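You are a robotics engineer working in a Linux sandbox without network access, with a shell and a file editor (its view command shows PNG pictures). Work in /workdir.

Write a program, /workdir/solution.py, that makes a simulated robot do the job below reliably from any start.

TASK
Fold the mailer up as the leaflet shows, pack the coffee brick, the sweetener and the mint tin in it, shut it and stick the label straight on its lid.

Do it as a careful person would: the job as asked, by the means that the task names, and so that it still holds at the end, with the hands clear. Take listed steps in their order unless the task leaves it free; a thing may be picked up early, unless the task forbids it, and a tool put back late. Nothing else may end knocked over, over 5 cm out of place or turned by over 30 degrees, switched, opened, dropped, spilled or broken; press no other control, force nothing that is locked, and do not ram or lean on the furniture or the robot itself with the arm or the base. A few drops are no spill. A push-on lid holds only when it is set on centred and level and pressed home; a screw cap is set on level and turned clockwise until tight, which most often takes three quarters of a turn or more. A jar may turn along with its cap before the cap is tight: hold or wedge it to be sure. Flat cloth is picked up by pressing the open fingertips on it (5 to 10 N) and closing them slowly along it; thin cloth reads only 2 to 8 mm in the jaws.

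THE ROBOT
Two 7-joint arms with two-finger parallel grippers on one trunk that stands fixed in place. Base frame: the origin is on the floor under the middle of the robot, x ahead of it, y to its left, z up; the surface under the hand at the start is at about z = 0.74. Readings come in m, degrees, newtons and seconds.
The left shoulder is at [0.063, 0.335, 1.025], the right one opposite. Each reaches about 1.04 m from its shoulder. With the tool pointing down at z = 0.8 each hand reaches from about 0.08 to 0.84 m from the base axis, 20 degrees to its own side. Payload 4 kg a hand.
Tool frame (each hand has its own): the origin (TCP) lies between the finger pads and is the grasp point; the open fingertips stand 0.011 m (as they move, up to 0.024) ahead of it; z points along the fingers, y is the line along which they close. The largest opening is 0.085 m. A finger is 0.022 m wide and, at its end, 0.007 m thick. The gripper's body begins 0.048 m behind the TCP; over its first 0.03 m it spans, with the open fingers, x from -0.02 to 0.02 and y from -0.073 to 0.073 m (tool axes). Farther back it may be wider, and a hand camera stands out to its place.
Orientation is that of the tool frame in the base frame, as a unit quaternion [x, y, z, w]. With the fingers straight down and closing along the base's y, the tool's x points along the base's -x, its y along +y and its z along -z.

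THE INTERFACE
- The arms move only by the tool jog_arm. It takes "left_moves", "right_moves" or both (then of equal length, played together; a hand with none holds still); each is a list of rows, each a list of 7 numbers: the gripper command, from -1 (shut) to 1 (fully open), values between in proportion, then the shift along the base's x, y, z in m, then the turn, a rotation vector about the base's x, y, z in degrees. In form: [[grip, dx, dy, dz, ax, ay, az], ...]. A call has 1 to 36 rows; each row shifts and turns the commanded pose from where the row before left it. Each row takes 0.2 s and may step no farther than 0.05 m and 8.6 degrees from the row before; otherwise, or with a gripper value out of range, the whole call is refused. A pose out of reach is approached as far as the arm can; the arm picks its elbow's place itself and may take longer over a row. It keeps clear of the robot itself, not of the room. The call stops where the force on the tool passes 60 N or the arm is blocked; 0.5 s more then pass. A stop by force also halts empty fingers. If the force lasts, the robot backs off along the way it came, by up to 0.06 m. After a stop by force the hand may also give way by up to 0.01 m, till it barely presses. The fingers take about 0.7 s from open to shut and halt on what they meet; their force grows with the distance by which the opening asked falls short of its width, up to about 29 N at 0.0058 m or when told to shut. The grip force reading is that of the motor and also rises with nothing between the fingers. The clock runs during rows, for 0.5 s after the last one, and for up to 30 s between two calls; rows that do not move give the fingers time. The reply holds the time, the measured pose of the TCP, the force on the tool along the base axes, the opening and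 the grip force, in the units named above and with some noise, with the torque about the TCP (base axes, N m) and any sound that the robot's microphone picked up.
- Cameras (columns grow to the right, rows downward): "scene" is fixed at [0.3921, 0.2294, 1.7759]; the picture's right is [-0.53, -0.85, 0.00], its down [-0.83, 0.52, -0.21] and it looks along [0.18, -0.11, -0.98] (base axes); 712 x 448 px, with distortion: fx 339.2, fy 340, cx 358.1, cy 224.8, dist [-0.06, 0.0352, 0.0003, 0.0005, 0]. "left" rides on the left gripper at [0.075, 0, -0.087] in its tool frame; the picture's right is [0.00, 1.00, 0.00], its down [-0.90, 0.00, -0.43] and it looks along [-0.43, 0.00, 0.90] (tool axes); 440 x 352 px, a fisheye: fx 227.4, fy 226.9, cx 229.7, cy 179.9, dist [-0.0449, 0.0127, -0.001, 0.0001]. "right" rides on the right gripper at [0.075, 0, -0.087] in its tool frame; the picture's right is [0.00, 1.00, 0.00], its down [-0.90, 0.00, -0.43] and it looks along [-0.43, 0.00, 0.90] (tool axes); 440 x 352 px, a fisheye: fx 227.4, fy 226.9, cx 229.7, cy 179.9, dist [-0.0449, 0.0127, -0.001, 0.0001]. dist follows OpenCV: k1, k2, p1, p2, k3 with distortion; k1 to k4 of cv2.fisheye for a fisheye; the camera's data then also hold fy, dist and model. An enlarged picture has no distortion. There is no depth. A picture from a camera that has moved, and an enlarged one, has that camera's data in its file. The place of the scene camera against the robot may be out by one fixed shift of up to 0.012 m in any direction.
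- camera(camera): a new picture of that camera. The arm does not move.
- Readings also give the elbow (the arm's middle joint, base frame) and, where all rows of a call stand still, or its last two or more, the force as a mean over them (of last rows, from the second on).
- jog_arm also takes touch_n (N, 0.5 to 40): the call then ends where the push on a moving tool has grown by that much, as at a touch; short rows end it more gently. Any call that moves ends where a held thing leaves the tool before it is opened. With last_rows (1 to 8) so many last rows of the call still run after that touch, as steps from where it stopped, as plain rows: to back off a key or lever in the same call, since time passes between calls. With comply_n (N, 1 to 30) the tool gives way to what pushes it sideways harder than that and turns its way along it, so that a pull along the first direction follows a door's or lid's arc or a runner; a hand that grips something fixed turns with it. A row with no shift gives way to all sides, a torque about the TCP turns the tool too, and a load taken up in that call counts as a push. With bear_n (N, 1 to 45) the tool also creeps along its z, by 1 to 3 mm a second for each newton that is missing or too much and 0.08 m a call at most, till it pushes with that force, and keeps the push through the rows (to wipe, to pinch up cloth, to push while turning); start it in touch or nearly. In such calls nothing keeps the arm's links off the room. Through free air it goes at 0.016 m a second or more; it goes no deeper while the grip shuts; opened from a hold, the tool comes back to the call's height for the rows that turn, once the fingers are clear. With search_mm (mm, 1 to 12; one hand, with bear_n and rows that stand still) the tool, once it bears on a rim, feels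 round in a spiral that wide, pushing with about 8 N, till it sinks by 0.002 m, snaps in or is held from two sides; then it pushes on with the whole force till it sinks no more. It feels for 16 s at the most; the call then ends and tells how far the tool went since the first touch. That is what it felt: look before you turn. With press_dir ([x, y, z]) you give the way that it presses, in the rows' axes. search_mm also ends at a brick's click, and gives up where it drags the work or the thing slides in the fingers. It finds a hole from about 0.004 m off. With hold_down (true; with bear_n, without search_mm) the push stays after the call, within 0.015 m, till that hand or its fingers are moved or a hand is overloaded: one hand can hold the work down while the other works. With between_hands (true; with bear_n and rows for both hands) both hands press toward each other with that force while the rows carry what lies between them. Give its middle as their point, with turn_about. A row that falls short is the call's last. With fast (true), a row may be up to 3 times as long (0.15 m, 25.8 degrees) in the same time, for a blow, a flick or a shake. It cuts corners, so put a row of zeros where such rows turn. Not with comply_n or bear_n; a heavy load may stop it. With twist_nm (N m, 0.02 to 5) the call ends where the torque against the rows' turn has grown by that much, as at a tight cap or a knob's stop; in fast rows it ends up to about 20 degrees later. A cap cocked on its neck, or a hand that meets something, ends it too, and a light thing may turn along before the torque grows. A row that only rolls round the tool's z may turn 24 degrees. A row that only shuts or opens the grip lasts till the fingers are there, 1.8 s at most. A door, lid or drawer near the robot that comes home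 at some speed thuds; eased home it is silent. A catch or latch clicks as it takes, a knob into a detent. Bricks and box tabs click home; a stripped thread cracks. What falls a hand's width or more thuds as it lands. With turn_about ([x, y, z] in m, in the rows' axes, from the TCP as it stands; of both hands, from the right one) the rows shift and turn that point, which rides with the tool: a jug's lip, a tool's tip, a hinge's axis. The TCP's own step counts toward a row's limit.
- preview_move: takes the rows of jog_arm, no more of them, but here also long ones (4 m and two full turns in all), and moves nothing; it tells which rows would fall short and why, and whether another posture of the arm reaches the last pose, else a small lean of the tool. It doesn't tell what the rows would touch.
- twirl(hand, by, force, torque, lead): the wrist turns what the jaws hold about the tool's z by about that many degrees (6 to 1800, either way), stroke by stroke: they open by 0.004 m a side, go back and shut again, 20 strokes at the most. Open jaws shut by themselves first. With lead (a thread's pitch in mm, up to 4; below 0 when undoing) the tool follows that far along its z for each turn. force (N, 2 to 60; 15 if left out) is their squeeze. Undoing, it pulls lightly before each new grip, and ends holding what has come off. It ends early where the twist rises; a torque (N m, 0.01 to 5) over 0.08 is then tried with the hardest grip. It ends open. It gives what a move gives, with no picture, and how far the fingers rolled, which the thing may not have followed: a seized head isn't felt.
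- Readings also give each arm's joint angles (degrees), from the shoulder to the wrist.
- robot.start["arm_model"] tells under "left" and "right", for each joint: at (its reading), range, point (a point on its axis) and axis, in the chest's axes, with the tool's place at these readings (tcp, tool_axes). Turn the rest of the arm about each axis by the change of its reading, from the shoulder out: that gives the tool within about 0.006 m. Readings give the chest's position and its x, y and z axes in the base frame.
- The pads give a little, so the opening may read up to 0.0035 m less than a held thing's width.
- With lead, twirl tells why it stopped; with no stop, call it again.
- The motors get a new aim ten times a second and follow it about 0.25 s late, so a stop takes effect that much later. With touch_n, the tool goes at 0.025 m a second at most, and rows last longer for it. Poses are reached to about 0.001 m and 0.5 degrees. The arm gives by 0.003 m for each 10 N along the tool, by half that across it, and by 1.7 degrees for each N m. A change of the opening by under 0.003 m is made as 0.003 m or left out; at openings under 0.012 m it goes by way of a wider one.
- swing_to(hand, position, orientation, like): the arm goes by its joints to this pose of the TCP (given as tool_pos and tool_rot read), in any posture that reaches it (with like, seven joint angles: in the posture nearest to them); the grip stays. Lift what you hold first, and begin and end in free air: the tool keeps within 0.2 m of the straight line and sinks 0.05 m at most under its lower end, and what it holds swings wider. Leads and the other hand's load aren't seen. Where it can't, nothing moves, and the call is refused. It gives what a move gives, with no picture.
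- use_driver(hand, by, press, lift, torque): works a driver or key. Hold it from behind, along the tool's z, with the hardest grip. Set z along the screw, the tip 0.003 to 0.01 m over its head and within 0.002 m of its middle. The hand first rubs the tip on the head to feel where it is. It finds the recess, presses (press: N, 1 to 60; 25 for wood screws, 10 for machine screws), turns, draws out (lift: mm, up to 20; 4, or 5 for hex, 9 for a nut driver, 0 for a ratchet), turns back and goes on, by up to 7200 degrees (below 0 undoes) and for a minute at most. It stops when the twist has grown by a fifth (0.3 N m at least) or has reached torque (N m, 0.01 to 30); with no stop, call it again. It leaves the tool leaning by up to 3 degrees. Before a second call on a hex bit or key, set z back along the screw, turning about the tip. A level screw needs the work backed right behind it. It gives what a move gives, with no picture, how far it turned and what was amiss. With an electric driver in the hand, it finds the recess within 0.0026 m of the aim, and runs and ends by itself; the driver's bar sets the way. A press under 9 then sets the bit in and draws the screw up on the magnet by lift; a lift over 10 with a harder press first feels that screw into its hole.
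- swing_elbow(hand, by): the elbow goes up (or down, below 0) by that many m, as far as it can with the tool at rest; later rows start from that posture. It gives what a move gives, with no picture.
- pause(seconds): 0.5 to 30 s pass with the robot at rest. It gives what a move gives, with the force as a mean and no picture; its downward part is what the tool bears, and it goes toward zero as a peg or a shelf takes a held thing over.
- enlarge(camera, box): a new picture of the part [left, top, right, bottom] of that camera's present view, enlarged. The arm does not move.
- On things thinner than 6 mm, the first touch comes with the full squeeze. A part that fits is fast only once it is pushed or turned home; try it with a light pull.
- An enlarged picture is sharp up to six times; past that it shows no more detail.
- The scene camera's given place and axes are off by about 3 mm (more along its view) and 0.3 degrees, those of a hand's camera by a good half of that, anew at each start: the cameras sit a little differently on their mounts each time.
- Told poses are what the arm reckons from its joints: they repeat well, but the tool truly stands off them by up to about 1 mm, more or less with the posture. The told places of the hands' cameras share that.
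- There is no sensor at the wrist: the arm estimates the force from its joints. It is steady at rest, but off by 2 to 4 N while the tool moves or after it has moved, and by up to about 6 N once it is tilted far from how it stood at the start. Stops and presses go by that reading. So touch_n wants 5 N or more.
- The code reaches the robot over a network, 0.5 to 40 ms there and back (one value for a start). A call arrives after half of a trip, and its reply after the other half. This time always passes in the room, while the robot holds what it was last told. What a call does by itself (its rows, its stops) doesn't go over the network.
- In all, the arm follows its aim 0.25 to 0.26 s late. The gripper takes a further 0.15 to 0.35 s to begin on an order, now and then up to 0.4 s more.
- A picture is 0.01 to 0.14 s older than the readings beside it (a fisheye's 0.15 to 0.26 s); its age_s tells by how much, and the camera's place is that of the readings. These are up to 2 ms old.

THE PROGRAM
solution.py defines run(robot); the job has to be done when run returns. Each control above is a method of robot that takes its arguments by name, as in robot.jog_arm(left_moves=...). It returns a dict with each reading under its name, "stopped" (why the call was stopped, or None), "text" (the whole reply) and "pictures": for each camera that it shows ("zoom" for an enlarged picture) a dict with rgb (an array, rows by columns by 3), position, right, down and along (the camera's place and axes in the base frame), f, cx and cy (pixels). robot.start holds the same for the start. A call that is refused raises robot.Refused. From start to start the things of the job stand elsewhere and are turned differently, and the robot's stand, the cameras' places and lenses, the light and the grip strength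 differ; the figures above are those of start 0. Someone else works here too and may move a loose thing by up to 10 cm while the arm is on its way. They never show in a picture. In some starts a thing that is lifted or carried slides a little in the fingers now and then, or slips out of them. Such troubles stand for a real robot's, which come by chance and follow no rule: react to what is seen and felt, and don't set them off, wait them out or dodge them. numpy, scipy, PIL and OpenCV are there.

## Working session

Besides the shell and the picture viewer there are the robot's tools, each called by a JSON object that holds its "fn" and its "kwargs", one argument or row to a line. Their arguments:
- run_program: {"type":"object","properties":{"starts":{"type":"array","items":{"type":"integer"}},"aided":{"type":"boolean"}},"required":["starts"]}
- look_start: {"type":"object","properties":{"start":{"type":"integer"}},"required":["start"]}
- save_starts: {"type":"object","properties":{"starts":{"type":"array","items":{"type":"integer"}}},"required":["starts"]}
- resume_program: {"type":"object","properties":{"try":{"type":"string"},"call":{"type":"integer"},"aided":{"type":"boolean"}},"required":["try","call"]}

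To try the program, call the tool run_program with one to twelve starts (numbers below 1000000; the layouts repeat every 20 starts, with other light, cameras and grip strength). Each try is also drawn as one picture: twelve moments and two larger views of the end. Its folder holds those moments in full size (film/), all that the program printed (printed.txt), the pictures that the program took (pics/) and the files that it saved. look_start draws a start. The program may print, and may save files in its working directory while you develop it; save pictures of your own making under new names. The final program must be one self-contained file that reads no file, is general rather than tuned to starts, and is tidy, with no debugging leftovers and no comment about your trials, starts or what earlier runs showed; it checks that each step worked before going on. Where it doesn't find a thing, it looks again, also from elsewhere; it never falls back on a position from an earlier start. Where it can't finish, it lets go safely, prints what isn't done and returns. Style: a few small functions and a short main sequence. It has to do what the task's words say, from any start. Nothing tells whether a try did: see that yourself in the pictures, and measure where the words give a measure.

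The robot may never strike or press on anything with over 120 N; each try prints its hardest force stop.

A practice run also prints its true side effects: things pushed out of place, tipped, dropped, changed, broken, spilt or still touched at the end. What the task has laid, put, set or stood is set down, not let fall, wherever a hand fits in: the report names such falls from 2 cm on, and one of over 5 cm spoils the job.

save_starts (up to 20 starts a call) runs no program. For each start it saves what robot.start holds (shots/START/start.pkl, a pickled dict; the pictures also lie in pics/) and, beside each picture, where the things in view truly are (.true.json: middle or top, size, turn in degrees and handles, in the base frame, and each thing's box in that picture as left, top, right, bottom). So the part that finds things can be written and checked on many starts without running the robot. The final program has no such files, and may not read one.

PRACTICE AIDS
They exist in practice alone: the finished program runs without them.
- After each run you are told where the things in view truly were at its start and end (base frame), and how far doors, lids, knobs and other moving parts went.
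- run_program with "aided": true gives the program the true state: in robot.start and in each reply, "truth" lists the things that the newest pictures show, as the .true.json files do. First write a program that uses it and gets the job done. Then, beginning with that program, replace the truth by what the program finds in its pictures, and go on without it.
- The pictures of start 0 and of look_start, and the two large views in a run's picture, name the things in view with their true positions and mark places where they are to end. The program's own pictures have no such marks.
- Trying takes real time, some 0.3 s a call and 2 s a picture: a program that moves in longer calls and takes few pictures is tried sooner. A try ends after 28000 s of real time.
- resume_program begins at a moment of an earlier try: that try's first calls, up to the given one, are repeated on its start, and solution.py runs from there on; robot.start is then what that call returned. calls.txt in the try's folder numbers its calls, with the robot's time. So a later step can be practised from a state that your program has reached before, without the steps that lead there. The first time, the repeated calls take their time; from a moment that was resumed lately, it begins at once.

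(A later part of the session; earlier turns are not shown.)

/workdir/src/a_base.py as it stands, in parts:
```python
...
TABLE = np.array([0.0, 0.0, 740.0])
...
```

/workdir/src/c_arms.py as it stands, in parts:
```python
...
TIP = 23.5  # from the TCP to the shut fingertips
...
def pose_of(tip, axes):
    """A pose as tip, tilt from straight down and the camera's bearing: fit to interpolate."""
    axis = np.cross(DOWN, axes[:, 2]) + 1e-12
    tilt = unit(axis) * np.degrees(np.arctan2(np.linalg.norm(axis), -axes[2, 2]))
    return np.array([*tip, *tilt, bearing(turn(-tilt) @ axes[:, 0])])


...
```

```bash
cd /workdir && cat src/b_vision.py
```

```text
# ---------------------------------------------------------------- vision

def outline(*chains, low=0.0, high=2.4, sides=(1,)):
    """Samples (x, y, low z, high z, outward x, outward y) of edges that run anticlockwise."""
    samples = []
    for chain, side in itertools.product(chains, sides):
        for start, end in zip(np.array(chain[:-1], float), np.array(chain[1:], float)):
            along, count = unit(end - start), max(1, int(np.linalg.norm(end - start) / 6))
            for x, y in np.linspace(start, end, count + 2)[1:-1]:
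                samples.append((side * x, y, low, high, side * along[1], -along[0]))
    return np.array(samples)


BOTH = (1, -1)
PANEL = ([(180, -64), (246, -61)], [(249, -47), (249, -23)], [(246, -21), (246, 21)],
         [(249, 23), (249, 47)], [(246, 61), (180, 64)])
PANELS = outline(*PANEL, sides=BOTH)
FLAT_FRONT = outline([(12, -135), (100, -135), (137, -131.5), (162, -118), (162, -72)], sides=BOTH)
FLAT_LID = outline([(162, 72), (162, 118), (137, 131.5)],
                   [(118, 147), (135, 165), (152, 193), (152, 238), (92.5, 258.5)], sides=BOTH)
FLAT_FLAP = outline([(87.5, 270), (87.5, 303)], [(62, 328.5), (0, 328.5)], sides=BOTH)
BLANK = np.vstack([PANELS, FLAT_FRONT, FLAT_LID, FLAT_FLAP])
FRONT_WALL = outline([(12, -67.7), (98, -67.7)], high=69.7, sides=BOTH)
BACK_WALL = outline([(92, 67.7), (0, 67.7)], high=71.3, sides=BOTH)
SIDE_WALL = [(104.4, -66), (104.4, 66)]
LABEL_TOP = 75.0
LABEL_EDGES = [(-47.5, -47.5), (47.5, -47.5), (47.5, 47.5), (-47.5, 47.5), (-47.5, -47.5)]
LABEL = outline(LABEL_EDGES, low=LABEL_TOP, high=LABEL_TOP)
FEEDER = grid((-60, 0, 60), (-24, 35, 95)).reshape(-1, 3)  # in the label's frame
FEEDER_SIDES = outline([(60, -24), (60, 95), (-60, 95), (-60, -24)], high=LABEL_TOP)
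PLAN_STEP = 4.0
PLAN = grid(np.arange(100, 1100, PLAN_STEP), np.arange(-640, 640, PLAN_STEP))
BLUE, BROWN = 0.3, 0.68  # on the card layer, the table lies under the one and card over the other
GOODS = {  # length, width and a test on warmth and greenness
    "coffee brick": (82, 48, lambda warm, green: (green < -0.09) & (warm > 0.42)),
    "sweetener": (76, 46, lambda warm, green: (green > 0.16) & (warm > 0.68)),
    "mint tin": (51, 51, lambda warm, green: (green > 0.16) & (warm < 0.38)),
}


class Picture:
    """A camera's picture as layers of light and of colour, measured from the table's blue."""

    def __init__(self, data):
        self.data = data
        self.position = 1000 * np.array(data["position"]) - TABLE
        self.axes = np.array([data["right"], data["down"], data["along"]], float)
        smooth = cv2.GaussianBlur(np.asarray(data["rgb"], np.float32), (0, 0), 0.8)
        red, green, blue = np.moveaxis(np.log(smooth + 8), -1, 0)
        light = np.minimum(red, blue)
        warm, green = red - blue, green - (red + blue) / 2
        table = warm < np.percentile(warm[::4, ::4], 15)
        warm, green = warm - np.median(warm[table]), green - np.median(green[table])
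        card = warm / np.clip(np.percentile(warm[::4, ::4], 88), 0.45, 0.72)
        self.layers = {"light": light, "warm": warm, "green": green, "card": card}

    def correct(self, seen, true):
        """Move the camera so that what it saw at one frame lies at the other."""
        self.position = true.to_base(seen.from_base(self.position))
        self.axes = self.axes @ seen.axes @ true.axes.T
        return self

    def pixels(self, points):
        x, y, z = np.moveaxis((points - self.position) @ self.axes.T, -1, 0)
        z = np.where(z > 1, z, np.nan)
        u, v, k = x / z, y / z, self.data.get("dist")
        r2 = u * u + v * v + 1e-12
        if self.data.get("model") == "fisheye":
            t = np.arctan(np.sqrt(r2))
            stretch = t * np.polyval([k[3], k[2], k[1], k[0], 1], t * t) / np.sqrt(r2)
            u, v = u * stretch, v * stretch
        elif k is not None:
            stretch = np.polyval([k[4], k[1], k[0], 1], r2)
            u, v = (u * stretch + 2 * k[2] * u * v + k[3] * (r2 + 2 * u * u),
                    v * stretch + 2 * k[3] * u * v + k[2] * (r2 + 2 * v * v))
        return (self.data["f"] * u + self.data["cx"] - 0.5,
                self.data.get("fy", self.data["f"]) * v + self.data["cy"] - 0.5)

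    def sample(self, layer, points):
        """The layer's values where the points show; NaN outside the picture."""
        u, v = np.nan_to_num(self.pixels(points), nan=-9)
        return ndimage.map_coordinates(self.layers[layer], [v, u], order=1, cval=np.nan)


def silhouette(picture, frame, edges):
    """The edges as points and normals in the frame: a wall's foot from outside, else its top."""
    normals = np.column_stack([edges[:, 4:], np.zeros(len(edges))])
    points = edges[:, :3].copy()
    inside = np.sum((frame.from_base(picture.position) - points) * normals, 1) < 0
    points[inside, 2] = edges[inside, 3]
    return points, normals


def edge_offsets(picture, layer, points, normals, reach):
    """How far out along each normal the thing's edge shows; NaN where it does not."""
    steps = np.arange(-reach - 4, reach + 4.1, 0.5)
    profile = picture.sample(layer, points[:, None] + steps[:, None] * normals[:, None])
    slope = np.nan_to_num(ndimage.gaussian_filter1d(profile, 2.0, order=1, mode="nearest"))
    best, rows = 8 + slope[:, 8:-8].argmin(1), np.arange(len(points))
    inner, outer = profile[rows, best - 8], profile[rows, best + 8]
    if layer == "card":
        found = (inner > BROWN) & (outer < BLUE)
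    else:
        found = inner - outer > 0.15
    return np.where(found & (np.abs(steps[best]) < reach), steps[best], np.nan)


def fit_edges(pictures, layer, edges, frame, free_scale=False):
    """The nearby frame that fits the pictures, and how many samples pin its weaker direction."""
    prior = np.diag([0.05, 0.05, 2e2, 2e3 if free_scale else 1e12])
    for reach in (14, 7, 4):
        rows, offsets = [], []
        for picture in pictures:
            p, n = silhouette(picture, frame, edges)
            offsets.append(edge_offsets(picture, layer, frame.to_base(p), n @ frame.axes.T, reach))
            rows.append(np.column_stack([n[:, :2], np.cross(p, n)[:, 2], np.sum(p * n, 1)]))
        rows, offsets = np.vstack(rows), np.concatenate(offsets)
        rows, offsets = rows[np.isfinite(offsets)], offsets[np.isfinite(offsets)]
        step = np.zeros(4)
        for width in np.geomspace(reach, 1.5, 6):
            weighted = rows.T / (1 + ((offsets - rows @ step) / width) ** 2) ** 2
            step = np.linalg.solve(weighted @ rows + prior, weighted @ offsets)
        x, y, _ = frame.to_base([step[0], step[1], 0])
        frame = Frame(x, y, frame.yaw + np.degrees(step[2]), frame.scale + step[3])
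    normals = rows[np.abs(offsets - rows @ step) < 2, :2]
    return frame, np.linalg.eigvalsh(normals.T @ normals)[0]


def search(picture, plan, points, weights, centres, yaws):
    """The frame at which weighted points score most on a plan view made from the picture."""
    plan, eye, best = np.nan_to_num(plan), picture.position, (-np.inf, None)
    centres = centres.reshape(-1, 1, 3)
    stretch = (eye[2] / (eye[2] - points[:, 2]))[:, None]
    for yaw in yaws:
        ground = eye[:2] + (centres + points @ turn(Z * yaw).T - eye)[..., :2] * stretch
        cells = np.rint((ground - PLAN[0, 0, :2]) / PLAN_STEP).astype(int)
        scores = plan.take(cells[..., 0] * plan.shape[1] + cells[..., 1], mode="clip") @ weights
        if scores.max() > best[0]:
            best = (scores.max(), Frame(*centres[scores.argmax(), 0, :2], yaw))
    return best[1]


def search_card(picture, edges, guess, spread, swing):
    """A rough frame of the mailer within so many mm and degrees of a guess."""
    points, normals = silhouette(picture, guess, edges[::1 + len(edges) // 100])
    plan = np.clip((picture.sample("card", PLAN) - 0.45) / 0.25, -1, 1)
    weights = np.repeat([1.0, -1.0], len(points))
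    for step, margin in ((12, 12), (3, 5)):
        span = np.arange(-spread, spread + 1, step)
        yaws = guess.yaw + np.arange(-swing, swing + 0.1, step / 3)
        probes = np.vstack([points - margin * normals, points + margin * normals])
        guess = search(picture, plan, probes, weights, grid(guess.x + span, guess.y + span), yaws)
        spread, swing = 15, 5
    return guess


def search_label(picture, centres):
    """A rough frame of the label: a white square, with y toward the feeder's body."""
    points, normals = silhouette(picture, Frame(0, 0, 0), LABEL[::2])
    probes = np.vstack([points - 7 * normals, points + 7 * normals])
    weights = np.repeat([1.0, -1.0], len(points))
    plan = ndimage.grey_closing(np.nan_to_num(picture.sample("light", PLAN), nan=4.5), size=3)
    rough = search(picture, plan, probes, weights, centres, np.arange(0, 90, 6))
    span = np.arange(-12, 13, 2)
    rough = search(picture, plan, probes, weights, grid(rough.x + span, rough.y + span),
                   rough.yaw + np.arange(-8, 9, 2))

    def feeder_fit(frame):
        points, normals = silhouette(picture, frame, FEEDER_SIDES)
        inner, outer = (picture.sample("card", frame.to_base(points + margin * normals)) < BLUE / 1.3
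                        for margin in (-7, 7))
        return np.mean(outer) - np.mean(inner)

    return max((Frame(rough.x, rough.y, wrap(rough.yaw + 90 * k)) for k in range(4)), key=feeder_fit)


def find_good(pictures, name, area):
    """The frame of a good, x along its length, on a grid of points; None if it does not show."""
    length, width, test = GOODS[name]
    step, best = area[1, 0, 0] - area[0, 0, 0], (40, None)
    for picture in pictures:
        mask = test(picture.sample("warm", area), picture.sample("green", area)).astype(np.uint8)
        mask = cv2.morphologyEx(mask, cv2.MORPH_CLOSE, np.ones((int(34 / step) | 1,) * 2))
        for contour in cv2.findContours(mask.T.copy(), cv2.RETR_EXTERNAL, cv2.CHAIN_APPROX_SIMPLE)[0]:
            centre, size, angle = cv2.minAreaRect(contour)
            misfit = abs(max(size) * step - length) + abs(min(size) * step - width)
            if misfit < best[0]:
                x, y = area[0, 0, :2] + step * np.array(centre)
                best = (misfit, Frame(x, y, angle + 90 * (size[1] > size[0])))
    return best[1]


def table_depth(picture):
    """Where the free table begins and ends in front of the robot."""
    table = picture.sample("card", PLAN) < BLUE
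    table = ndimage.binary_opening(table, np.ones((3, 3)))
    xs, ys = PLAN[:, 0, 0], PLAN[0, :, 1]
    near = xs[np.argmax(table[:, (ys > -400) & (ys < 300)].mean(1) > 0.12)]
    ends = xs[::-1][table[::-1, (ys > -150) & (ys < 100)].argmax(0)]
    return near, np.percentile(ends, 30)
```

```bash
cd /workdir && sed -n 1,360p src/d_steps.py
```

```text
# ---------------------------------------------------------------- placing the mailer

BLANK_AREA = [(-250, 250, -68, 68), (-195, 195, -135, 135), (-152, 152, 135, 260), (-90, 90, 260, 330)]
FLAP_AREA = BLANK_AREA + [(-60, 130, 260, 400)]
RIGHT_AREA = [(-250, 300, -70, 70), (-162, 215, -160, 160)]
LEFT_AREA = [(-300, 110, -70, 70), (-215, 110, -160, 160)]
MIDDLE = np.array([0.0, 58.0, 0.0])  # of the smallest circle round the flat blank
NOTCH = np.array([173.3, 74.3, 0.0])  # a fingertip in the corner between an ear and a side wall


def survey(job):
    """Park the hands and find the table's edges, the blank, the label and the goods."""
    for hand in job.hands:
        hand.park().grip(0, wait=0)
    job.stand()
    scene = job.picture("scene")
    job.near, job.far = table_depth(scene)
    job.label = search_label(scene, grid(np.arange(job.near, job.far, 8), np.arange(-560, -100, 8)))
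    job.box = search_card(scene, BLANK, Frame(job.near + 200, 0, 0), 228, 180)
    find_goods(job, [scene], GOODS)
    job.look()
    return True


def find_goods(job, pictures, names):
    """Note where these goods lie, on the left of the feeder."""
    area = grid(np.arange(job.near, job.far + 30, 2), np.arange(job.label.y + 110, 530, 2), 12)
    for name in names:
        job.goods[name] = find_good(pictures, name, area)


def crowding(job, frame, area):
    """How deep the goods, and above all the feeder, would lie in rectangles round a frame."""
    things = [(point, 14, 30) for point in job.label.to_base(FEEDER)]
    things += [(good.origin, 45, 1) for good in job.goods.values() if good]
    points, radii, weights = map(np.array, zip(*things))
    x, y, _ = frame.from_base(points).T
    gaps = np.min([np.max([x0 - x, x - x1, y0 - y, y - y1], 0) for x0, x1, y0, y1 in area], 0)
    return weights @ np.maximum(0, radii - gaps)


def between(start, end, part):
    """A frame on the way from one to another; the shift is over before a long turn is."""
    yaw = start.yaw + part * (end.yaw - start.yaw)
    shift = min(1.0, part * (1 + abs(end.yaw - start.yaw) / 40))
    middle = (1 - shift) * start.to_base(MIDDLE) + shift * end.to_base(MIDDLE)
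    x, y, _ = middle - turn(Z * yaw) @ MIDDLE
    return Frame(x, y, yaw)


def free_place(job, xs, ys, area):
    """The square place that disturbs the least, on the way there and once there."""
    yaw = job.box.yaw + (SQUARE - job.box.yaw + 270) % 360 - 270

    def cost(place):
        way = [between(job.box, place, part) for part in np.linspace(0, 1, 7)[1:-1]]
        swept = np.mean([crowding(job, frame, area) for frame in way])
        return crowding(job, place, area) + swept / 3 + np.linalg.norm(place.origin - job.box.origin) / 15

    return min((Frame(x, y, yaw) for x in xs for y in ys), key=cost)


def flap_line(job):
    """How far out the flat blank lies while its flap is within reach, and the ys that it may have."""
    x = max(job.near + 20, np.clip(job.far - 405, 350, 400))
    return x, np.arange(-120, 31 + 1.8 * max(0, 400 - x), 5)


def calibrate(job):
    """Correct the scene camera's place by how the hand cameras see the flat blank."""
    seen, support = fit_edges(job.pictures[:1], "card", BLANK, job.box, free_scale=True)
    true, hand_support = fit_edges(job.pictures[1:], "card", BLANK, job.box)
    if min(support, hand_support) > 25 and not job.calibrated:
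        job.correction, job.box, job.calibrated = (seen, true), true, True


def cage_grip(job, place):
    """The notch for the left hand that allows the most of the turn to a place, and that turn."""
    wanted, options = place.yaw - job.box.yaw, []
    for signs in itertools.product((1, -1), (1, -1), (1,)):
        angle = wrap(job.box.yaw + bearing(NOTCH * signs))
        if 10 < angle < 170:
            angle_turned = np.clip(wanted, min(0, 15 - angle), max(0, 165 - angle))
            cost = abs(wanted - angle_turned) + abs(angle + angle_turned / 2 - 90) / 10
            options.append((cost, signs, angle_turned / wanted if wanted else 1.0))
    return min(options)[1:]


def slide_blank(job):
    """Cage the flat blank between two fingertips and slide it square before the robot."""
    x = job.near + (125 if job.near > 260 else 175)
    place = free_place(job, [x], flap_line(job)[1], BLANK_AREA)
    signs, part = cage_grip(job, place)
    notches = {job.left: np.array(signs), job.right: np.array(signs) * (-1, -1, 1)}
    cameras = {}

    def cage(frame, play, height, speed):
        for hand, sign in notches.items():
            tip = frame.to_base((NOTCH + (play, play, height)) * sign)
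            hand.reach(tip, frame.axes @ tool(DOWN, cameras[hand]), 0, speed)

    for hand, sign in notches.items():
        poses = [pose_of(frame.to_base(NOTCH * sign), frame.axes @ tool(DOWN, X * sign))
                 for frame in (job.box, between(job.box, place, part))]
        cameras[hand] = X * sign * (1 if max(abs(hand.roll(pose)) for pose in poses) < 135 else -1)
    cage(job.box, 9, 110, FAST)
    if not job.look():
        return False
    calibrate(job)
    cage(job.box, 9, 10, 150)
    job.go()
    cage(job.box, 9, -0.7, 30)
    cage(job.box, -2.5, -0.7, 30)
    job.go()
    count = int(np.linalg.norm(place.origin - job.box.origin) / 10 + abs(place.yaw - job.box.yaw) / 3)
    for frame in [between(job.box, place, step) for step in np.linspace(0, part, count + 2)[1:]]:
        cage(frame, -2.5, -0.7, FAST)
    job.go()
    job.box = frame
    for play, height in ((-2.5, 0.5), (9, 1), (9, 110)):
        cage(job.box, play, height, 120)
    job.look()
    return np.linalg.norm(job.box.origin - place.origin) < 15 and abs(job.box.yaw - place.yaw) < 4


def pinches_card(hand):
    return 1.2 < hand.opening < 6.5


def carry(job, hand, place):
    """Take the mailer by its front wall and draw it over the table to a place."""
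    if np.linalg.norm(place.origin - job.box.origin) < 12 and abs(place.yaw - job.box.yaw) < 2.5:
        return True
    job.other(hand).park()
    hand.release().rise(130).to((45, -68, 140), UPRIGHT, 60, FAST)
    if not job.look():
        return False
    hand.to((45, -67, 35)).grip(0)
    job.go()
    held = pinches_card(hand)
    if held:
        job.box = place
        hand.to((45, -66.5, 35), UPRIGHT, speed=90, wait=1)
    hand.grip(60, wait=1).rise(130)
    job.go()
    return held


def place_for_flap(job):
    x, ys = flap_line(job)
    return carry(job, job.left, free_place(job, [x], ys, FLAP_AREA))


def place_for_side(job, hand):
    xs = max(470, job.near + 120) + np.array([0, 30])
    area = RIGHT_AREA if hand is job.right else LEFT_AREA
    return carry(job, job.other(hand), free_place(job, xs, np.arange(-130, 141, 5), area))


def place_for_lid(job):
    yaw = job.box.yaw + wrap(SQUARE - job.box.yaw)
    return carry(job, job.right, Frame(max(520, job.near + 130), 20, yaw))


# ---------------------------------------------------------------- folding

ON_FLOOR = (25, -5, 9), (-0.6, 0, -1)
ON_WALL = (104, -15, 62), (-0.62, 0, -1), 60, (8, 0)


def hold(job, hand, spot, along, gap=0, pull=(0, 0)):
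    """Look at the mailer and hold it down at a spot, unless this hand does so already."""
    if hand.holds == spot:
        return
    hand.release().to(np.add(spot, (30, 0, 110 - spot[2] / 2)), (along, OUT), gap, FAST)
    if not job.look():
        raise Blocked("the mailer has been moved")
    hand.path([np.add(spot, (0, 0, 45)), np.add(spot, (0, 0, 5))])
    job.go()
    free, aim = hand.force, np.add(spot, (1, -2, -16))
    hand.holds = spot
    hand.to(aim, speed=45, wait=1)
    job.go()
    hand.to(aim + (hand.force - free - (*pull, 32)) / (1.5, 1.5, 1.8), speed=45)
    job.go()


def pry(job, hand, edge, way, span, newtons, lead=0):
    """Push on a free edge that lies `span` out from its crease, and raise it by friction."""
    start = np.array([*edge, 0.0]) + 17.3 * way
    hand.path([start + lead * way + 50 * Z, start + lead * way + 6 * Z, start + 4 * Z])
    hand.path([start - Z, start - 10 * way - Z], speed=30, wait=1)
    job.go()
    hand.wait(5)
    for z in np.linspace(0, 47, 5)[1:]:
        hand.to(start - (10 + span - np.sqrt(span ** 2 - z ** 2)) * way + z * Z, speed=20)
    job.bear(hand, newtons, -way)
    hand.to(hand.where - 15 * way + 3 * Z, speed=60)


def behind(x, hinge, way, angle, radius):
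    """Where a fingertip's side touches the back of a panel that is raised about a crease along x."""
    out = 11.3 + radius * cos(angle) + 1.2 * sin(angle)
    return x, hinge + way * out, 1.2 + radius * sin(angle) - 1.2 * cos(angle)


def crease_front_wall(job):
    """Raise the front wall and bend it far over, so that it springs back upright."""
    hand = job.left
    hand.to((25, -152, 110), (DOWN, AHEAD), 0, FAST)
    hold(job, job.right, (0, 45, 9), (-0.7, -0.1, -1), pull=(0, 3))
    pry(job, hand, (25, -135), -Y, 68.5, 13)
    hand.to((25, -80, 50), speed=60)
    job.go()
    hand.sync()
    arc = [behind(x, -66.5, -1, angle, 52) for x, angle in ((50, 90), (70, 105), (70, 120), (70, 140))]
    hand.path(arc, 100).to(behind(70, -66.5, -1, 156, 52), speed=60, wait=15)
    hand.path(arc[::-1] + [(50, -110, 50), (50, -130, 140)])
    job.edges = np.vstack([PANELS, FLAT_LID, FLAT_FLAP])
    job.look()
    return job.sees_past((-80, -110, 0), (-40, -110, 0), (40, -110, 0), (80, -110, 0))


def crease_flap(job):
    """Stand the tuck flap up, to serve as a handle for the lid."""
    hand = job.right
    hand.to((45, 335, 130), ((-0.36, 0, -1), AHEAD), 0, FAST)
    hold(job, job.left, (20, 180, 9), (-0.7, 0, -1), pull=(0, -3))
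    pry(job, hand, (45, 328.5), Y, 63.5, 13)
    hand.to((45, 278, 49), speed=60)
    job.go()
    hand.sync()
    arc = [behind(65, 265, 1, angle, 49) for angle in (90, 105, 120, 135)]
    hand.path(arc, 100, wait=4).path(arc[-2::-1] + [(65, 305, 50), (65, 305, 130)])
    job.edges = np.vstack([PANELS, FLAT_LID])
    job.look()
    return job.sees_past((-50, 322, 0), (-20, 322, 0), (20, 322, 0), (50, 322, 0))


def raise_lid(job):
    """Pinch the flap and swing the lid and the back wall up by it."""
    hand = job.right

    def swing_up(*angles):
        for lid, flap in angles:
            way = np.array([0, cos(flap), sin(flap)])
            point = (30, 66.5 + 198.5 * cos(lid), 1.2 + 198.5 * sin(lid)) + 35 * way
            hand.to(point, (-way, OUT), speed=110)

    hand.to((30, 275, 120), ((0, 0.18, -1), OUT), 85)
    hold(job, job.left, (200, 20, 9), (-0.6, 0, -1))
    hand.to((30, 275, 25)).grip(0).to((30, 263, 35), wait=2)
    job.go()
    if not pinches_card(hand):
        hand.grip(85).rise(120)
        return False
    swing_up((10, 100), (20, 100), (35, 100), (50, 100), (70, 100), (90, 103), (110, 112), (122, 115))
    hand.wait(15)
    swing_up((105, 105), (90, 92))
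    hand.grip(85, wait=1).to((30, 95, 295)).to((20, 250, 290), ((-0.2, 0, -1), AHEAD), 0, FAST)
    job.edges = PANELS
    job.look()
    return job.sees_past((-80, 255, 0), (-50, 255, 0), (50, 255, 0), (80, 255, 0))


def crease_back_wall(job):
    """Push the back wall far over the floor, so that it springs back upright with the lid."""
    hand = job.right
    hand.to((20, 250, 290), ((-0.2, 0, -1), AHEAD), 0, FAST)
    hold(job, job.left, (200, 20, 9), (-0.6, 0, -1))
    way_in = [(75, 130), (90, 130), (105, 130), (120, 130), (122, 90), (124, 52)]
    hand.to((20, 250, 130), speed=FAST).to((20, 160, 125))
    hand.path([behind(20, 66.5, 1, *place) for place in way_in], 120)
    hand.path([behind(20, 66.5, 1, angle, 52) for angle in (140, 152, 160, 165)], 30, wait=25)
    hand.path([behind(20, 66.5, 1, angle, 52) for angle in (140, 120, 100)], 120)
    hand.path([(20, 140, 60), (200, 170, 200)])
    job.look()
    return job.sees_past((0, 130, 0), (40, 130, 0), (80, 130, 0))


def fold_ears(job, hand):
    """Bend the two ears of one side far inward, so that they rest along the floor's edge."""
    hand.to((230, -30, 130), UPRIGHT, 0, FAST)
    hold(job, job.other(hand), *ON_FLOOR)
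    for end, along in ((-1, (-0.45, -0.2, -1)), (1, (-0.55, 0.35, -1))):
        def arc(*angles):
            return [(100 + 50 * cos(a) + (11 + 4 * sin(a)) * sin(a),
                     end * (69 - 50 * sin(a) + (11 + 4 * sin(a)) * cos(a)), 14) for a in angles]

        hand.to((200, end * 30, 110), (along, OUT))
        hand.path([(190, end * 140, 110), (143, end * 140, 14), (143, end * 115, 14)])
        hand.path(arc(0, 30, 60, 90, 110, 135, 162), 85, wait=9)
        hand.path(arc(135, 110, 90, 70) + [(150, end * 10, 40), (190, end * 10, 110)], 110)
    hand.to((200, 0, 130), UPRIGHT)
    job.look()
    side = hand.side
    return all(job.sees_past(*[(side * x, end * y, 35) for x, y in ((135, 78), (135, 88), (150, 90))])
               for end in (-1, 1))


def square_walls(job, hand):
    """Nudge the front and the back wall upright, which sets the ears' tips down."""
    hold(job, job.other(hand), *ON_FLOOR)
    hand.to((200, -60, 120), ((-0.3, 0, -1), OUT)).path([(75, -115, 110), (75, -115, 50)])
    hand.to((75, -72, 50), speed=60, wait=3).path([(75, -115, 50), (75, -115, 120)])
    hand.path([(220, 0, 240), (200, 150, 240), (65, 150, 230)], FAST).to((65, 140, 180))
    hand.to((65, 58, 180), speed=70, wait=3).path([(65, 120, 180), (65, 140, 240)])
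    hand.path([(220, 140, 240), (240, 0, 200)], FAST)
    job.go()
    return True


def crease_inner_wall(job, hand):
    """Raise the inner wall's end and bend it over onto the outer wall."""
    hand.to((263, -8, 110), UPRIGHT, 0, FAST)
    hold(job, job.other(hand), *ON_FLOOR)
    pry(job, hand, (246, -8), X, 74, 10)
    hand.path([(195, -20, 45), (175, -20, 40), (135, -20, 40)], 60, wait=7)
    hand.path([(200, -20, 45), (235, -20, 45), (235, -20, 110)])
    job.edges = np.vstack([FRONT_WALL, side_edges(job, job.other(hand))])
    job.look()
    return job.sees_past(*[(hand.side * 232, y, 0) for y in (-45, -25, 25, 45)])


def side_edges(job, hand):
    """What shows of one side: its flat panels, or its wall once that stands."""
    if hand in job.walls:
        return outline(SIDE_WALL, high=71.5, sides=(hand.side,))
    return outline(*PANEL, sides=(hand.side,))


def raise_outer_wall(job, hand):
    """Raise the outer wall against the ears."""
    hand.to((232, -18, 110), UPRIGHT, 0, FAST)
    hold(job, job.other(hand), *ON_FLOOR)
    pry(job, hand, (180, -18), X, 74, 10, lead=35)
    hand.to((116, -18, 50), speed=60, wait=7).path([(190, -18, 50), (230, -18, 120)])
    job.look()
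    return job.sees_past(*[(hand.side * 168, y, 0) for y in (-50, -25, 25, 50)])


def roll_inner_wall(job, hand):
    """Take both walls between the fingers, roll the inner one down and click its tabs home."""
    def straddle(wall, radius, offset, lean, gap, speed=60):
        finger = (103.2, 1.2) + radius * np.array([cos(wall), sin(wall)])
        finger += offset * np.array([-sin(wall), cos(wall)])
        x, z = finger + gap / 2 * np.array([-cos(lean), sin(lean)])
        hand.to((x, 0, z), (turn(Y * lean) @ (0, 0.4, -1), AHEAD), gap, speed)

    hold(job, job.other(hand), *ON_FLOOR)
    straddle(50, 110, -12, 50, 50, speed=150)
    for place in ((50, 70, -12, 50, 50), (50, 55, -9, 50, 50), (70, 55, -2, 50, 50), (87, 55, -2, 45, 50),
                  (87, 55, -2, 30, 50), (87, 55, -2, 15, 50), (87, 50, -2, 5, 50), (87, 38, -2, 0, 46),
                  (88, 28, -2, 0, 36), (90, 22, -2, 0, 24)):
        straddle(*place)
    hand.wait(2).to((97, 0, 20), gap=16, speed=30, wait=4).to((99.5, 0, 20), gap=11, speed=30, wait=5)
    hand.to((99.5, 0, 5), speed=20, wait=3).grip(0, wait=3)
    job.clicks = 0
    job.go()
    for _ in range(5):
```

```bash
cd /workdir && sed -n 361,700p src/d_steps.py; cat src/z_debug.py; cat build.sh; cat dev/dry.py
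```

```text
        home = job.clicks
        hand.wait(12)
        job.bear(hand, 44, DOWN)
        if home:
            break
    hand.to((100, 0, 25), gap=30, speed=40, wait=2)
    job.go()
    hand.sync()
    hand.to((100, -20, 150))
    if job.clicks:
        job.walls.add(hand)
        job.edges = np.vstack([FRONT_WALL] + [side_edges(job, each) for each in job.hands])
    return job.clicks > 0


# ---------------------------------------------------------------- packing

LENGTHWISE = (((0, 0.4, -1), AHEAD), ((0, 0.15, -1), -AHEAD))
PACKING = {  # where the left hand lowers a good, the x that it slides it to, and the tool's facings
    "coffee brick": ((34, 2), 34, LENGTHWISE),
    "sweetener": ((-32, 2), -11, LENGTHWISE),
    "mint tin": ((-65, -4), -47, (UPRIGHT, ((-0.4, 0, -1), -OUT))),
}


def choose_grip(job, name):
    """The tool's axes for picking a good up, and its facing for setting it down in the box."""
    hand, good, options = job.left, job.goods[name], []
    length, width, _ = GOODS[name]
    spins = np.arange(0, 360, 15) if length == width else good.yaw - job.box.yaw + np.array([90, -90])
    others = [each.origin for each in job.goods.values() if each and each is not good]
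    for rank, facing in enumerate(PACKING[name][2]):
        for spin in spins:
            axes = turn(Z * spin) @ job.box.axes @ tool(*(hand.mirror * way for way in facing))
            poses = [pose_of(good.origin + z * Z, axes) for z in (7, 130)]
            reaches = np.array([np.linalg.norm(hand.wrist(pose)) for pose in poses])
            cost = 5 * np.sum(np.maximum(0, np.maximum(300 - reaches, reaches - 680)))
            cost += 10 * max(0, abs(hand.roll(poses[0])) - 145) + abs(wrap(spin)) / 5 + 40 * rank
            for finger, other in itertools.product((-42, 42), others):
                cost += 3 * max(0, 60 - np.linalg.norm(good.origin + finger * axes[:, 1] - other))
            options.append((cost, axes, facing))
    return min(options, key=lambda option: option[0])[1:]


def hover_over(job, name):
    """Bring the open hand over a good and find it from there; None if it does not show."""
    span = np.arange(-150, 151, 1.0)
    for _ in range(TRIES):
        axes, facing = choose_grip(job, name)
        last = job.goods[name]
        job.left.reach(last.origin + 130 * Z, axes, 80, FAST)
        job.stand()
        good = find_good([job.picture("left")], name, grid(last.x + span, last.y + span, 12))
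        job.goods[name] = good
        if good is None:
            return None
        if np.linalg.norm(good.origin - last.origin) < 25:
            return choose_grip(job, name)
    return None


def pack(job, name):
    """Pick a good up, carry it low to the box and set it down beside those that are in."""
    hand, ((x, y), slid, _) = job.left, PACKING[name]
    job.right.park()
    hand.release().rise(130).to((280, -40, 150), gap=80, speed=FAST)
    job.look()
    find_goods(job, [job.picture("scene"), job.pictures[1]], list(job.goods))
    grip = job.goods[name] and hover_over(job, name)
    if not grip:
        raise Blocked(f"the {name} does not show")
    axes, facing = grip
    spot = job.goods[name].origin
    hand.reach(spot + 60 * Z, axes).reach(spot + 7 * Z, axes, speed=120).grip(0).rise(48, 100)
    job.go()
    for points in ([(265, -20, 48)], [(170, -20, 102), (x, y - 25, 102), (x, y, 75)]):
        if hand.opening < 15:
            break
        hand.to(points[0], facing).path(points[1:])
        job.go()
    held = hand.opening > 15
    if held:
        hand.to((x, y, 10), speed=80).to((slid, y, 10), speed=50).to((slid, y, 9), wait=1)
        job.go()
        held = hand.opening > 15
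        hand.grip(hand.opening + 6, wait=1).rise(80).to((slid, y - 35, 130))
    if held:
        del job.goods[name]
    return held


# ---------------------------------------------------------------- shutting

HINGE = np.array([66.5, 70.1])  # y and z of the lid's crease
LID_LENGTH = 129.6


def fold_flap(job):
    """Bend the tuck flap down in front of the upright lid with one finger of the open hand."""
    hand = job.left

    def finger(*places):
        return [(0, y + 30, z - 6) for y, z in places]

    hand.rise(130).to((230, 0, 290), UPRIGHT, 60, FAST)
    hold(job, job.right, *ON_WALL)
    hand.path([(200, 120, 290)] + finger((85, 290)), FAST).path(finger((80, 246)))
    hand.path(finger((58, 244), (42, 238), (28, 222), (20, 200), (20, 178), (24, 166)), 60, wait=3)
    hand.path(finger((18, 185), (18, 215), (18, 270)), 100).to((230, 0, 270), speed=FAST)
    job.look()
    return True


def fold_wing(job, hand):
    """Bend a lid wing right over onto the lid, so that it springs back square."""
    def push(*angles, speed):
        for angle in angles:
            heading, offset = (np.interp(angle, (0, 60, 160), ends) for ends in ((0, 10, 50), (8, 6, 4)))
            point = (92.5 + 48 * cos(angle) + offset * sin(angle),
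                     66.5 - 48 * sin(angle) + offset * cos(angle), 130)
            hand.to(point, ((-cos(heading), sin(heading), -0.75), Z), speed=speed)

    hand.release().to((240, 0, 200), speed=FAST).to((240, 40, 200), ((-1, 0, -0.75), Z), 0)
    hold(job, job.other(hand), *ON_WALL)
    hand.path([(190, 100, 165), (143, 95, 130)])
    push(0, 20, 45, 70, 90, 120, 145, 165, 184, speed=80)
    hand.wait(3)
    push(160, 140, 115, 90, 75, speed=100)
    hand.to((220, -20, 190))
    job.look()
    return job.sees_past(*[(hand.side * 138, 66.5, z) for z in (125, 145, 165)])


def lid_axes(angle):
    """The lid's way from its crease, and its outward normal, in y and z; shut is at angle 0."""
    return np.array([-cos(angle), sin(angle)]), np.array([sin(angle), cos(angle)])


def shut_lid(job):
    """Lower the lid with one finger while the other tucks the flap in behind the front wall."""
    hand = job.right

    def move(middle, across, gap, speed):
        along = np.array([-across[1], across[0]]) * -1
        hand.to((0, *(middle + 12.5 * along)), ((0, *along), OUT), gap, speed, wait=1)

    def lower(angle, radius, tilt, speed):
        way, normal = lid_axes(angle)
        across = np.array([cos(tilt), sin(tilt)])
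        move(HINGE + radius * way + 1.2 * normal - 42 * across, across, 84, speed)

    def tuck(angle, flap, radius=48):
        way, normal = lid_axes(angle)
        down = 180 - angle + flap
        front = (HINGE + LID_LENGTH * way + radius * np.array([cos(down), sin(down)])
                 + 1.2 * np.array([sin(down), -cos(down)]))
        local = front - HINGE - 1.2 * normal
        back = HINGE + (local @ way - np.sqrt(82 ** 2 - (local @ normal) ** 2)) * way + 1.2 * normal
        move((front + back) / 2, unit(back - front), 82, 40)

    hand.to((230, 0, 270), speed=FAST).to((230, 0, 270), UPRIGHT, 84)
    hold(job, job.left, *ON_WALL)
    hand.to((0, 42, 270), speed=FAST).to((0, 42, 200))
    for place in ((88, 122, 0), (78, 120, -3), (70, 118, -10), (60, 112, -18)):
        lower(*place, speed=60)
    for place in ((50, 55), (46, 70), (40, 90), (34, 104), (30, 109), (26, 109), (22, 107, 38)):
        tuck(*place)
    for angle, tilt in ((18, 0), (12, -4), (6, -7), (0, -10), (-4, -10), (-8, -10)):
        lower(angle, 56, tilt, 40)
    hand.wait(2).to((0, -35, 115))
    job.go()
    for each in job.hands:
        each.release().rise(140).to((230, -20, 200), UPRIGHT, speed=FAST)
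    job.edges = np.vstack([job.edges, BACK_WALL])
    job.look()
    return job.sees_past((-90, -45, 90), (-90, -30, 90), (90, -45, 90), (90, -30, 90))


# ---------------------------------------------------------------- labelling

LID_TOP, LID_MIDDLE = 71.3, 1.7
PEEL = -15.8  # the y at which the label leaves the feeder; its front third stands free


def label_grip(frame, out, over, slope, y=PEEL, z=LABEL_TOP):
    """Tip and axes of the right hand at the label's front corner, when that is bent up by a slope."""
    inward, normal = np.array([0, cos(slope), -sin(slope)]), np.array([0, sin(slope), cos(slope)])
    axes = tool(cos(55) * inward - sin(55) * X, -cos(55) * X - sin(55) * inward)
    return frame.to_base((28, y, z) - out * inward + over * normal), frame.axes @ axes


def find_label(job, *cameras):
    """Find the label on its feeder anew; False if it does not lie where it was last seen."""
    job.stand()
    pictures = [job.close_up(job.label.to_base(LABEL_TOP * Z), 130)] + list(map(job.picture, cameras))
    label, support = fit_edges(pictures, "light", LABEL, job.label)
    if support > 10:
        job.label = label
        return True
    span = np.arange(-128, 129, 8)
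    job.withdraw()
    job.label = search_label(job.picture("scene"), grid(job.label.x + span, job.label.y + span))
    return False


def take_label(job):
    """Pinch the label's free corner and peel it off the feeder."""
    hand = job.right
    if not find_label(job, "right"):
        return False
    tip, axes = label_grip(job.label, 50, 3, 35)
    hand.grip(52, wait=0).swing(tip + 60 * Z, axes)
    if not find_label(job, "right"):
        return False
    hand.reach(*label_grip(job.label, 50, 3, 35), speed=90).reach(*label_grip(job.label, 16, 3, 35), speed=80)
    job.go()
    free = hand.force[2]
    hand.grip(0, wait=0)
    for out, over in ((19, 6), (22, 12)):
        hand.reach(*label_grip(job.label, out, over, 35), speed=30)
    job.go()
    if not 0.15 < hand.opening < 3 or hand.force[2] < free - 10:
        hand.reach(*label_grip(job.label, 16, 3, 35), speed=30).grip(52)
        hand.reach(*label_grip(job.label, 50, 3, 35), speed=60).rise(180)
        return False
    hand.reach(*label_grip(job.label, 16, 0, 40, -10, 170), wait=2)
    job.go()
    return hand.opening > 0.15


def lay_label(job):
    """Let the label's far edge touch the lid, unroll the rest, and let go while it is pinned."""
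    left, right = job.hands
    trail = 63.3  # the label's length behind the pinched third

    def grip(height, out=16, over=0):
        y = LID_MIDDLE + PEEL + trail - np.sqrt(trail ** 2 - min(height, 50) ** 2)
        return label_grip(job.box, out, over, 40, y, LID_TOP + height)

    left.to((150, 30, 170), ((-0.55, 0, -1), OUT), 0, FAST)
    right.swing(*grip(110), like=right.reading("joint angles"))
    job.look()
    right.reach(*grip(70))
    for height in (50, 42, 35, 25, 15, 7):
        right.reach(*grip(height), speed=60)
    job.go()
    left.path([(35, 29, 120), (25, 29, 84)]).to((25, 29, 71), speed=40, wait=2)
    job.go()
    right.reach(*grip(7, 16, 3), gap=12, wait=3).reach(*grip(7, 50, 3), speed=40).rise(200)
    job.go()
    left.rise(100)
    return True


def press_label(job):
    """Press the label on, row by row, and see that it lies straight."""
    hand = job.left
    job.right.park()
    hand.to((25, 29, 100), UPRIGHT)
    job.go()
    for gap, depth, xs in ((0, 6, (0, 32, -32)), (57, 10.5, (-32, 0, 32))):
        hand.to((xs[0], LID_MIDDLE, LID_TOP + 14), gap=gap, wait=3)
        for x in xs:
            hand.path([(x, LID_MIDDLE, LID_TOP + 10), (x, LID_MIDDLE, LID_TOP + 2)], 100)
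            hand.to((x, LID_MIDDLE, LID_TOP - depth), speed=40, wait=2).rise(LID_TOP + 10, 60)
    hand.park()
    job.look()
    edges = outline(LABEL_EDGES, low=LID_TOP, high=LID_TOP)
    label, support = fit_edges(job.pictures, "light", edges, job.box)
    if support < 10 or abs(label.yaw - job.box.yaw) > 5:
        raise Unfinished("the label does not show straight on the lid")
    return True


# ---------------------------------------------------------------- the job

def attempt(job, step, *arguments, tries=TRIES):
    """Do a step until its check holds."""
    trouble = "its check failed"
    for _ in range(tries):
        try:
            if step(job, *arguments):
                return
        except Blocked as blocked:
            trouble = str(blocked)
            job.withdraw()
    raise Unfinished(trouble)


def plan(job):
    """The steps in the leaflet's order."""
    steps = [(survey,), (slide_blank,), (crease_front_wall,), (place_for_flap,), (crease_flap,),
             (raise_lid,), (crease_back_wall,)]
    for hand in (job.right, job.left):
        steps += [(step, hand) for step in (place_for_side, fold_ears, square_walls, crease_inner_wall,
                                            raise_outer_wall, roll_inner_wall)]
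    steps += [(pack, name) for name in PACKING]
    steps += [(place_for_lid,), (fold_flap,), (fold_wing, job.left), (fold_wing, job.right), (shut_lid,)]
    return steps + [(take_label,), (lay_label,), (press_label,)]


def run(robot):
    job = Job(robot)
    steps = plan(job)
    try:
        while steps:
            attempt(job, *steps[0], tries=5 if steps[0][0] is slide_blank else TRIES)
            steps.pop(0)
    except (Unfinished, Blocked) as trouble:
        print(f"Not done: {', '.join(step[0].__name__ for step in steps)} ({trouble})")
        job.withdraw()


# ================================================================ DEBUG LAYER
import pickle, os, traceback
from PIL import Image
np.set_printoptions(precision=1, suppress=True, linewidth=200)
LOG = open('log.txt', 'w')
def log(*a): LOG.write(' '.join(map(str, a)) + '\n'); LOG.flush()
S = dict(n=0, T={}, now={}, looks=0)
def f0(v): return ','.join('%.0f' % e for e in v)
def ab(n): return 'lid' if n == 'mailer lid' else ''.join(w[0] for w in n.split()[1:])
def note(r):
    t = r.get('truth')
    if t and r.get('pictures'):
        for x in (t if isinstance(t, list) else t['things']):
            o = S['T'].get(x['name'])
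            if o and x['name'] in ('coffee brick', 'sweetener', 'mint tin', 'label feeder') and np.linalg.norm(np.subtract(o['centre'], x['centre'])) > 0.015:
                log('   MOVED', x['name'], f0(np.multiply(o['centre'], 1000)), '->', f0(np.multiply(x['centre'], 1000)), x['yaw'], x['tilt'])
            S['T'][x['name']] = x; S['now'][x['name']] = x
def terr(f, name, m=360):
    t = S['T'].get(name)
    if t is None or f is None: return '%s: %s' % (name, f and f0((f.x, f.y, f.yaw)))
    return 'err %.1f,%.1f,%.1f' % (f.x - t['centre'][0] * 1000, f.y - t['centre'][1] * 1000, (f.yaw - t['yaw'] + m / 2) % m - m / 2)
def angles(): return ' '.join('%s=%.0f' % (ab(n), t['now']) for n, t in sorted(S['now'].items()) if 'now' in t and n.startswith('mailer') and abs(t['now']) > 2.5)
def hs(job, hands=None):
    return ' | '.join('%s %s e%s F%s o%.1f j%s' % (h.name[0], f0(h.where), f0((h.pose[:3] - h.aim[:3]) @ job.box.axes * h.mirror), f0(h.force), h.opening, f0(h.reading('joint angles'))) for h in hands or job.hands)
_call = Job.call
def call(job, control, **a):
    S['n'] += 1
    r = _call(job, control, **a); note(r)
    for l in r['text'].split('\n'):
        if 'out of reach' in l or 'heard' in l: log('   TEXT #%d' % S['n'], l.replace('out of reach, approached as far as the arm can', 'SHORT').replace(' (1 is at the shoulder)', '')[:230])
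    if r.get('stopped'): log('   STOP #%d' % S['n'], r['stopped'][:110])
    if control == 'swing_to': log('   swing #%d t=%.0f' % (S['n'], r['clock']), f0(r[a['hand'] + '_joint angles']))
    return r
Job.call = call
_go = Job.go
def go(job, **o):
    hands = [h for h in job.hands if h.queue]
    _go(job, **o)
    if hands: log('    . #%d t=%.0f' % (S['n'], job.readings['clock']), hs(job, hands))
Job.go = go
_fit = fit_edges
def fit_edges(*a, **k):
    f, q = _fit(*a, **k); S['q'] = q; return f, q
_look = Job.look
def look(job):
    S['now'] = {}
    try: return _look(job)
    finally:
        S['looks'] += 1
        log('  look%d #%d t=%.0f' % (S['looks'], S['n'], job.readings['clock']), f0((job.box.x, job.box.y, job.box.yaw)), terr(job.box, 'mailer'), 'q=%.0f' % S['q'], angles())
        pickle.dump(dict(pics=[p.data for p in job.pictures], corr=[(c.x, c.y, c.yaw, c.scale) for c in job.correction], box=(job.box.x, job.box.y, job.box.yaw), edges=job.edges, T=S['T']), open('look%02d.pkl' % S['looks'], 'wb'))
Job.look = look
_sees = Job.sees_past
def sees(job, *pts):
    r = _sees(job, *pts); log('  sees', r, *[' '.join('%.1f' % v for v in p.sample('card', job.box.to_base(pts))) + ' |' for p in job.pictures]); return r
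Job.sees_past = sees
_cal = calibrate
def calibrate(job):
    _cal(job); a, b = job.correction; log('  calib', job.calibrated, f0((a.x - b.x, a.y - b.y)), '%.2f %.4f' % (a.yaw - b.yaw, a.scale), terr(job.box, 'mailer'))
_fg = find_good
def find_good(p, name, area):
    f = _fg(p, name, area); log('  good', name, f and f0((f.x, f.y)), terr(f, name, 180)); return f
_fl = find_label
def find_label(job, *c):
    r = _fl(job, *c); log('  label', r, terr(job.label, 'label'), 'q=%.0f' % S['q']); return r
FR = lambda f: f and (f.x, f.y, f.yaw, f.scale)
UF = lambda t: t and Frame(*t)
def save(job, k):
    pickle.dump(dict(n=S['n'], scene=job.scene.data, corr=list(map(FR, job.correction)), box=FR(job.box), label=FR(job.label), goods={k: FR(v) for k, v in job.goods.items()}, edges=job.edges, near=job.near, far=job.far, cal=job.calibrated, walls=[h.name for h in job.walls],
                     hands=[(h.gap, h.holds, h.queue, h.aim) for h in job.hands], T=S['T']), open('state%02d.pkl' % k, 'wb'))
def load(robot, path):
    d = pickle.load(open(path, 'rb'))
    robot.start['pictures'] = dict(scene=d['scene'])
    job = Job(robot)
    job.correction = tuple(map(UF, d['corr'])); job.box = UF(d['box']); job.label = UF(d['label']); job.goods = {k: UF(v) for k, v in d['goods'].items()}
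    job.edges, job.near, job.far, job.calibrated = d['edges'], d['near'], d['far'], d['cal']; job.walls = {h for h in job.hands if h.name in d['walls']}
    for h, v in zip(job.hands, d['hands']): h.gap, h.holds, h.queue, h.aim = v
    S['n'], S['T'] = d['n'], d['T']
    return job
def run(robot):
    job = load(robot, RESUME % FIRST) if RESUME else Job(robot)
    if not RESUME: note(robot.start)
    try:
        for k, (step, *args) in enumerate(plan(job)):
            if k < FIRST: continue
            if k > LAST: break
            save(job, k)
            def logged(job, *a):
                log('== %d %s %s #%d t=%.0f' % (k, step.__name__, ' '.join(getattr(x, 'name', str(x)) for x in a), S['n'], job.readings['clock']))
                try: r = step(job, *a)
                except Blocked as e: log('  BLOCKED', str(e)[:150], hs(job)); raise
                if not r: log('  FAILED')
                return r
            attempt(job, logged, *args, tries=5 if step is slide_blank else DEBUG_TRIES)
            if step is survey: log('  near %.0f far %.0f label' % (job.near, job.far), terr(job.label, 'label'))
        EXTRA(job)
        log('END t=%.0f' % job.readings['clock'])
    except (Unfinished, Blocked) as e: log('UNFINISHED', e)
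    except Exception: log(traceback.format_exc())
    save(job, 99)
def EXTRA(job): pass
RESUME, FIRST, LAST, DEBUG_TRIES = None, 0, 99, 2
#!/bin/bash
# build.sh            -> clean program;  build.sh 'python lines' -> with debug layer
cd /workdir; cat src/a_base.py src/b_vision.py src/c_arms.py src/d_steps.py > solution.py
if [ $# -gt 0 ]; then cat src/z_debug.py >> solution.py; printf '%s\n' "$@" >> solution.py; fi
python3 -m py_compile solution.py && wc -l solution.py
import sys,pickle,json,glob
for f in ('a_base','b_vision','c_arms','d_steps'): exec(open(f'/workdir/src/{f}.py').read())
time.sleep=lambda t:None
def truth(s):
    T={}
    for f in glob.glob(f'/workdir/shots/{s}/pics/*.true.json'):
        j=json.load(open(f))
        for t in (j if isinstance(j,list) else j['things']): T[t['name']]=t
    return T
TF=lambda t:Frame(t['centre'][0]*1000,t['centre'][1]*1000,t['yaw'])
class Fake:
    class Refused(Exception): pass
    def __init__(s,st): s.start=st; s.r={k:v for k,v in st.items() if k not in('pictures',)}; s.r['text']=''; s.stat={}; s.step=''; s.t={}
    def upd(s,h,p,R):
        s.r[h+'_tool_pos']=p.tolist(); s.r[h+'_tool_rot']=Rotation.from_matrix(R).as_quat().tolist()
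        hand=s.job.left if h=='left' else s.job.right; pose=hand.pose
        j=list(s.r[h+'_joint angles']); new=hand.side*hand.roll(pose); j[6]+=wrap(new-j[6]); s.r[h+'_joint angles']=j
        d=np.linalg.norm(hand.wrist(pose)); a=s.stat.setdefault((s.step,h[0]),[1e9,0,0]); a[0]=min(a[0],d); a[1]=max(a[1],d); a[2]=max(a[2],abs(j[6]))
    def jog_arm(s,**k):
        for h in ('left','right'):
            rows=k.get(h+'_moves')
            if not rows: continue
            n=len(rows); assert n<=36
            for r in rows:
                assert np.linalg.norm(r[1:4])<=0.05 and np.linalg.norm(r[4:])<=8.6,(s.step,r)
                s.upd(h,np.array(s.r[h+'_tool_pos'])+r[1:4],turn(r[4:])@Rotation.from_quat(s.r[h+'_tool_rot']).as_matrix())
            o=(r[0]+1)*42.5; s.r[h+'_opening']=max(o,48 if 'pack' in s.step else 2.8)/1000
        s.t[s.step]=s.t.get(s.step,0)+0.5+0.2*n
        return dict(s.r,stopped=None,text='heard: click' if k.get('bear_n')==44 else '')
    def swing_to(s,hand,position,orientation,like):
        s.upd(hand,np.array(position),Rotation.from_quat(orientation).as_matrix()); s.t[s.step]=s.t.get(s.step,0)+10; return dict(s.r,stopped=None)
def look(job): job.stand(); return True
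Job.look=look; Job.sees_past=lambda *a:True; Job.picture=lambda *a:None; Job.close_up=lambda *a:None
calibrate=lambda j:None; fit_edges=lambda p,l,e,f:(f,99)
for s in map(int,sys.argv[1:]) if sys.argv[1:] else range(20):
    st=pickle.load(open(f'/workdir/shots/{s}/start.pkl','rb')); T=truth(s); rb=Fake(st); job=rb.job=Job(rb); job.pictures=[None]*3
    near,far=table_depth(job.scene); table_depth_=table_depth
    G=dict(globals()); table_depth=lambda p:(near,far); search_label=lambda *a:TF(T['label']); search_card=lambda *a:TF(T['mailer']); find_good=lambda p,n,a:TF(T[n])
    o='%2d'%s
    for step,*a in plan(job):
        rb.step=step.__name__+''.join('.'+getattr(x,'name',x)[0] for x in a); b=job.box
        attempt(job,step,*a,tries=5)
        if step.__name__.startswith(('slide','place')):
            area=RIGHT_AREA if rb.step.endswith('.r') else LEFT_AREA if rb.step.endswith('.l') else BLANK_AREA if 'lid' not in rb.step else [(-105,105,-70,70)]
            o+=' %.0f,%.0f(c%.0f)'%(job.box.x,job.box.y,crowding(job,job.box,area))
    print(o,'t=%.0f'%sum(rb.t.values()),*['%s/%s:%.0f-%.0f,%.0f'%(*k,*v) for k,v in rb.stat.items() if (v[0]<262 or v[1]>715 or v[2]>160) and k[0]!='survey'])
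    table_depth=table_depth_
print({k:round(v) for k,v in rb.t.items()})
```

```bash
cd /workdir && python3 - <<'E'
s=open('dev/dry.py').read()
s=s.replace("pose=hand.pose\n","pose=pose_of(1000*p-TABLE+TIP*R[:,2],R)\n")
open('dev/dry.py','w').write(s)
E
python3 dev/dry.py 0 4 19 | cut -c1-900
```

```text
 0 497,10(c0) 400,10(c0) 492,10(c0) 492,-40(c0) 520,20(c0) t=484 crease_flap/r:476-715,79 raise_lid/r:409-723,156 crease_back_wall/r:452-723,36 fold_flap/l:466-733,122 take_label/r:364-518,249 lay_label/r:266-314,254 press_label/r:268-466,254
 4 449,30(c0) 400,-45(c11) 470,105(c126) 500,-130(c0) 520,20(c0) t=526 slide_blank/l:370-716,110 slide_blank/r:353-774,234 fold_flap/l:466-733,122 take_label/r:335-518,207 lay_label/r:266-314,254 press_label/r:268-466,254
19 395,-120(c0) 375,-120(c1) 470,-15(c85) 470,-130(c75) 520,20(c0) t=486 fold_flap/l:466-733,122 take_label/r:518-535,172 lay_label/r:266-314,254 press_label/r:268-466,254
{'survey': 8, 'slide_blank': 12, 'crease_front_wall': 22, 'place_for_flap': 8, 'crease_flap': 19, 'raise_lid': 23, 'crease_back_wall': 15, 'place_for_side.r': 9, 'fold_ears.r': 28, 'square_walls.r': 13, 'crease_inner_wall.r': 14, 'raise_outer_wall.r': 12, 'roll_inner_wall.r': 21, 'place_for_side.l': 10, 'fold_ears.l': 28, 'square_walls.l': 13, 'crease_inner_wall.l': 14, 'raise_outer_wall.l': 12, 'roll_inner_wall.l': 21, 'pack.c': 16, 'pack.s': 16, 'pack.m': 18, 'place_for_lid': 10, 'fold_flap': 14, 'fold_wing.l': 16, 'fold_wing.r': 20, 'shut_lid': 22, 'take_label': 15, 'lay_label': 19, 'press_label': 22}
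```

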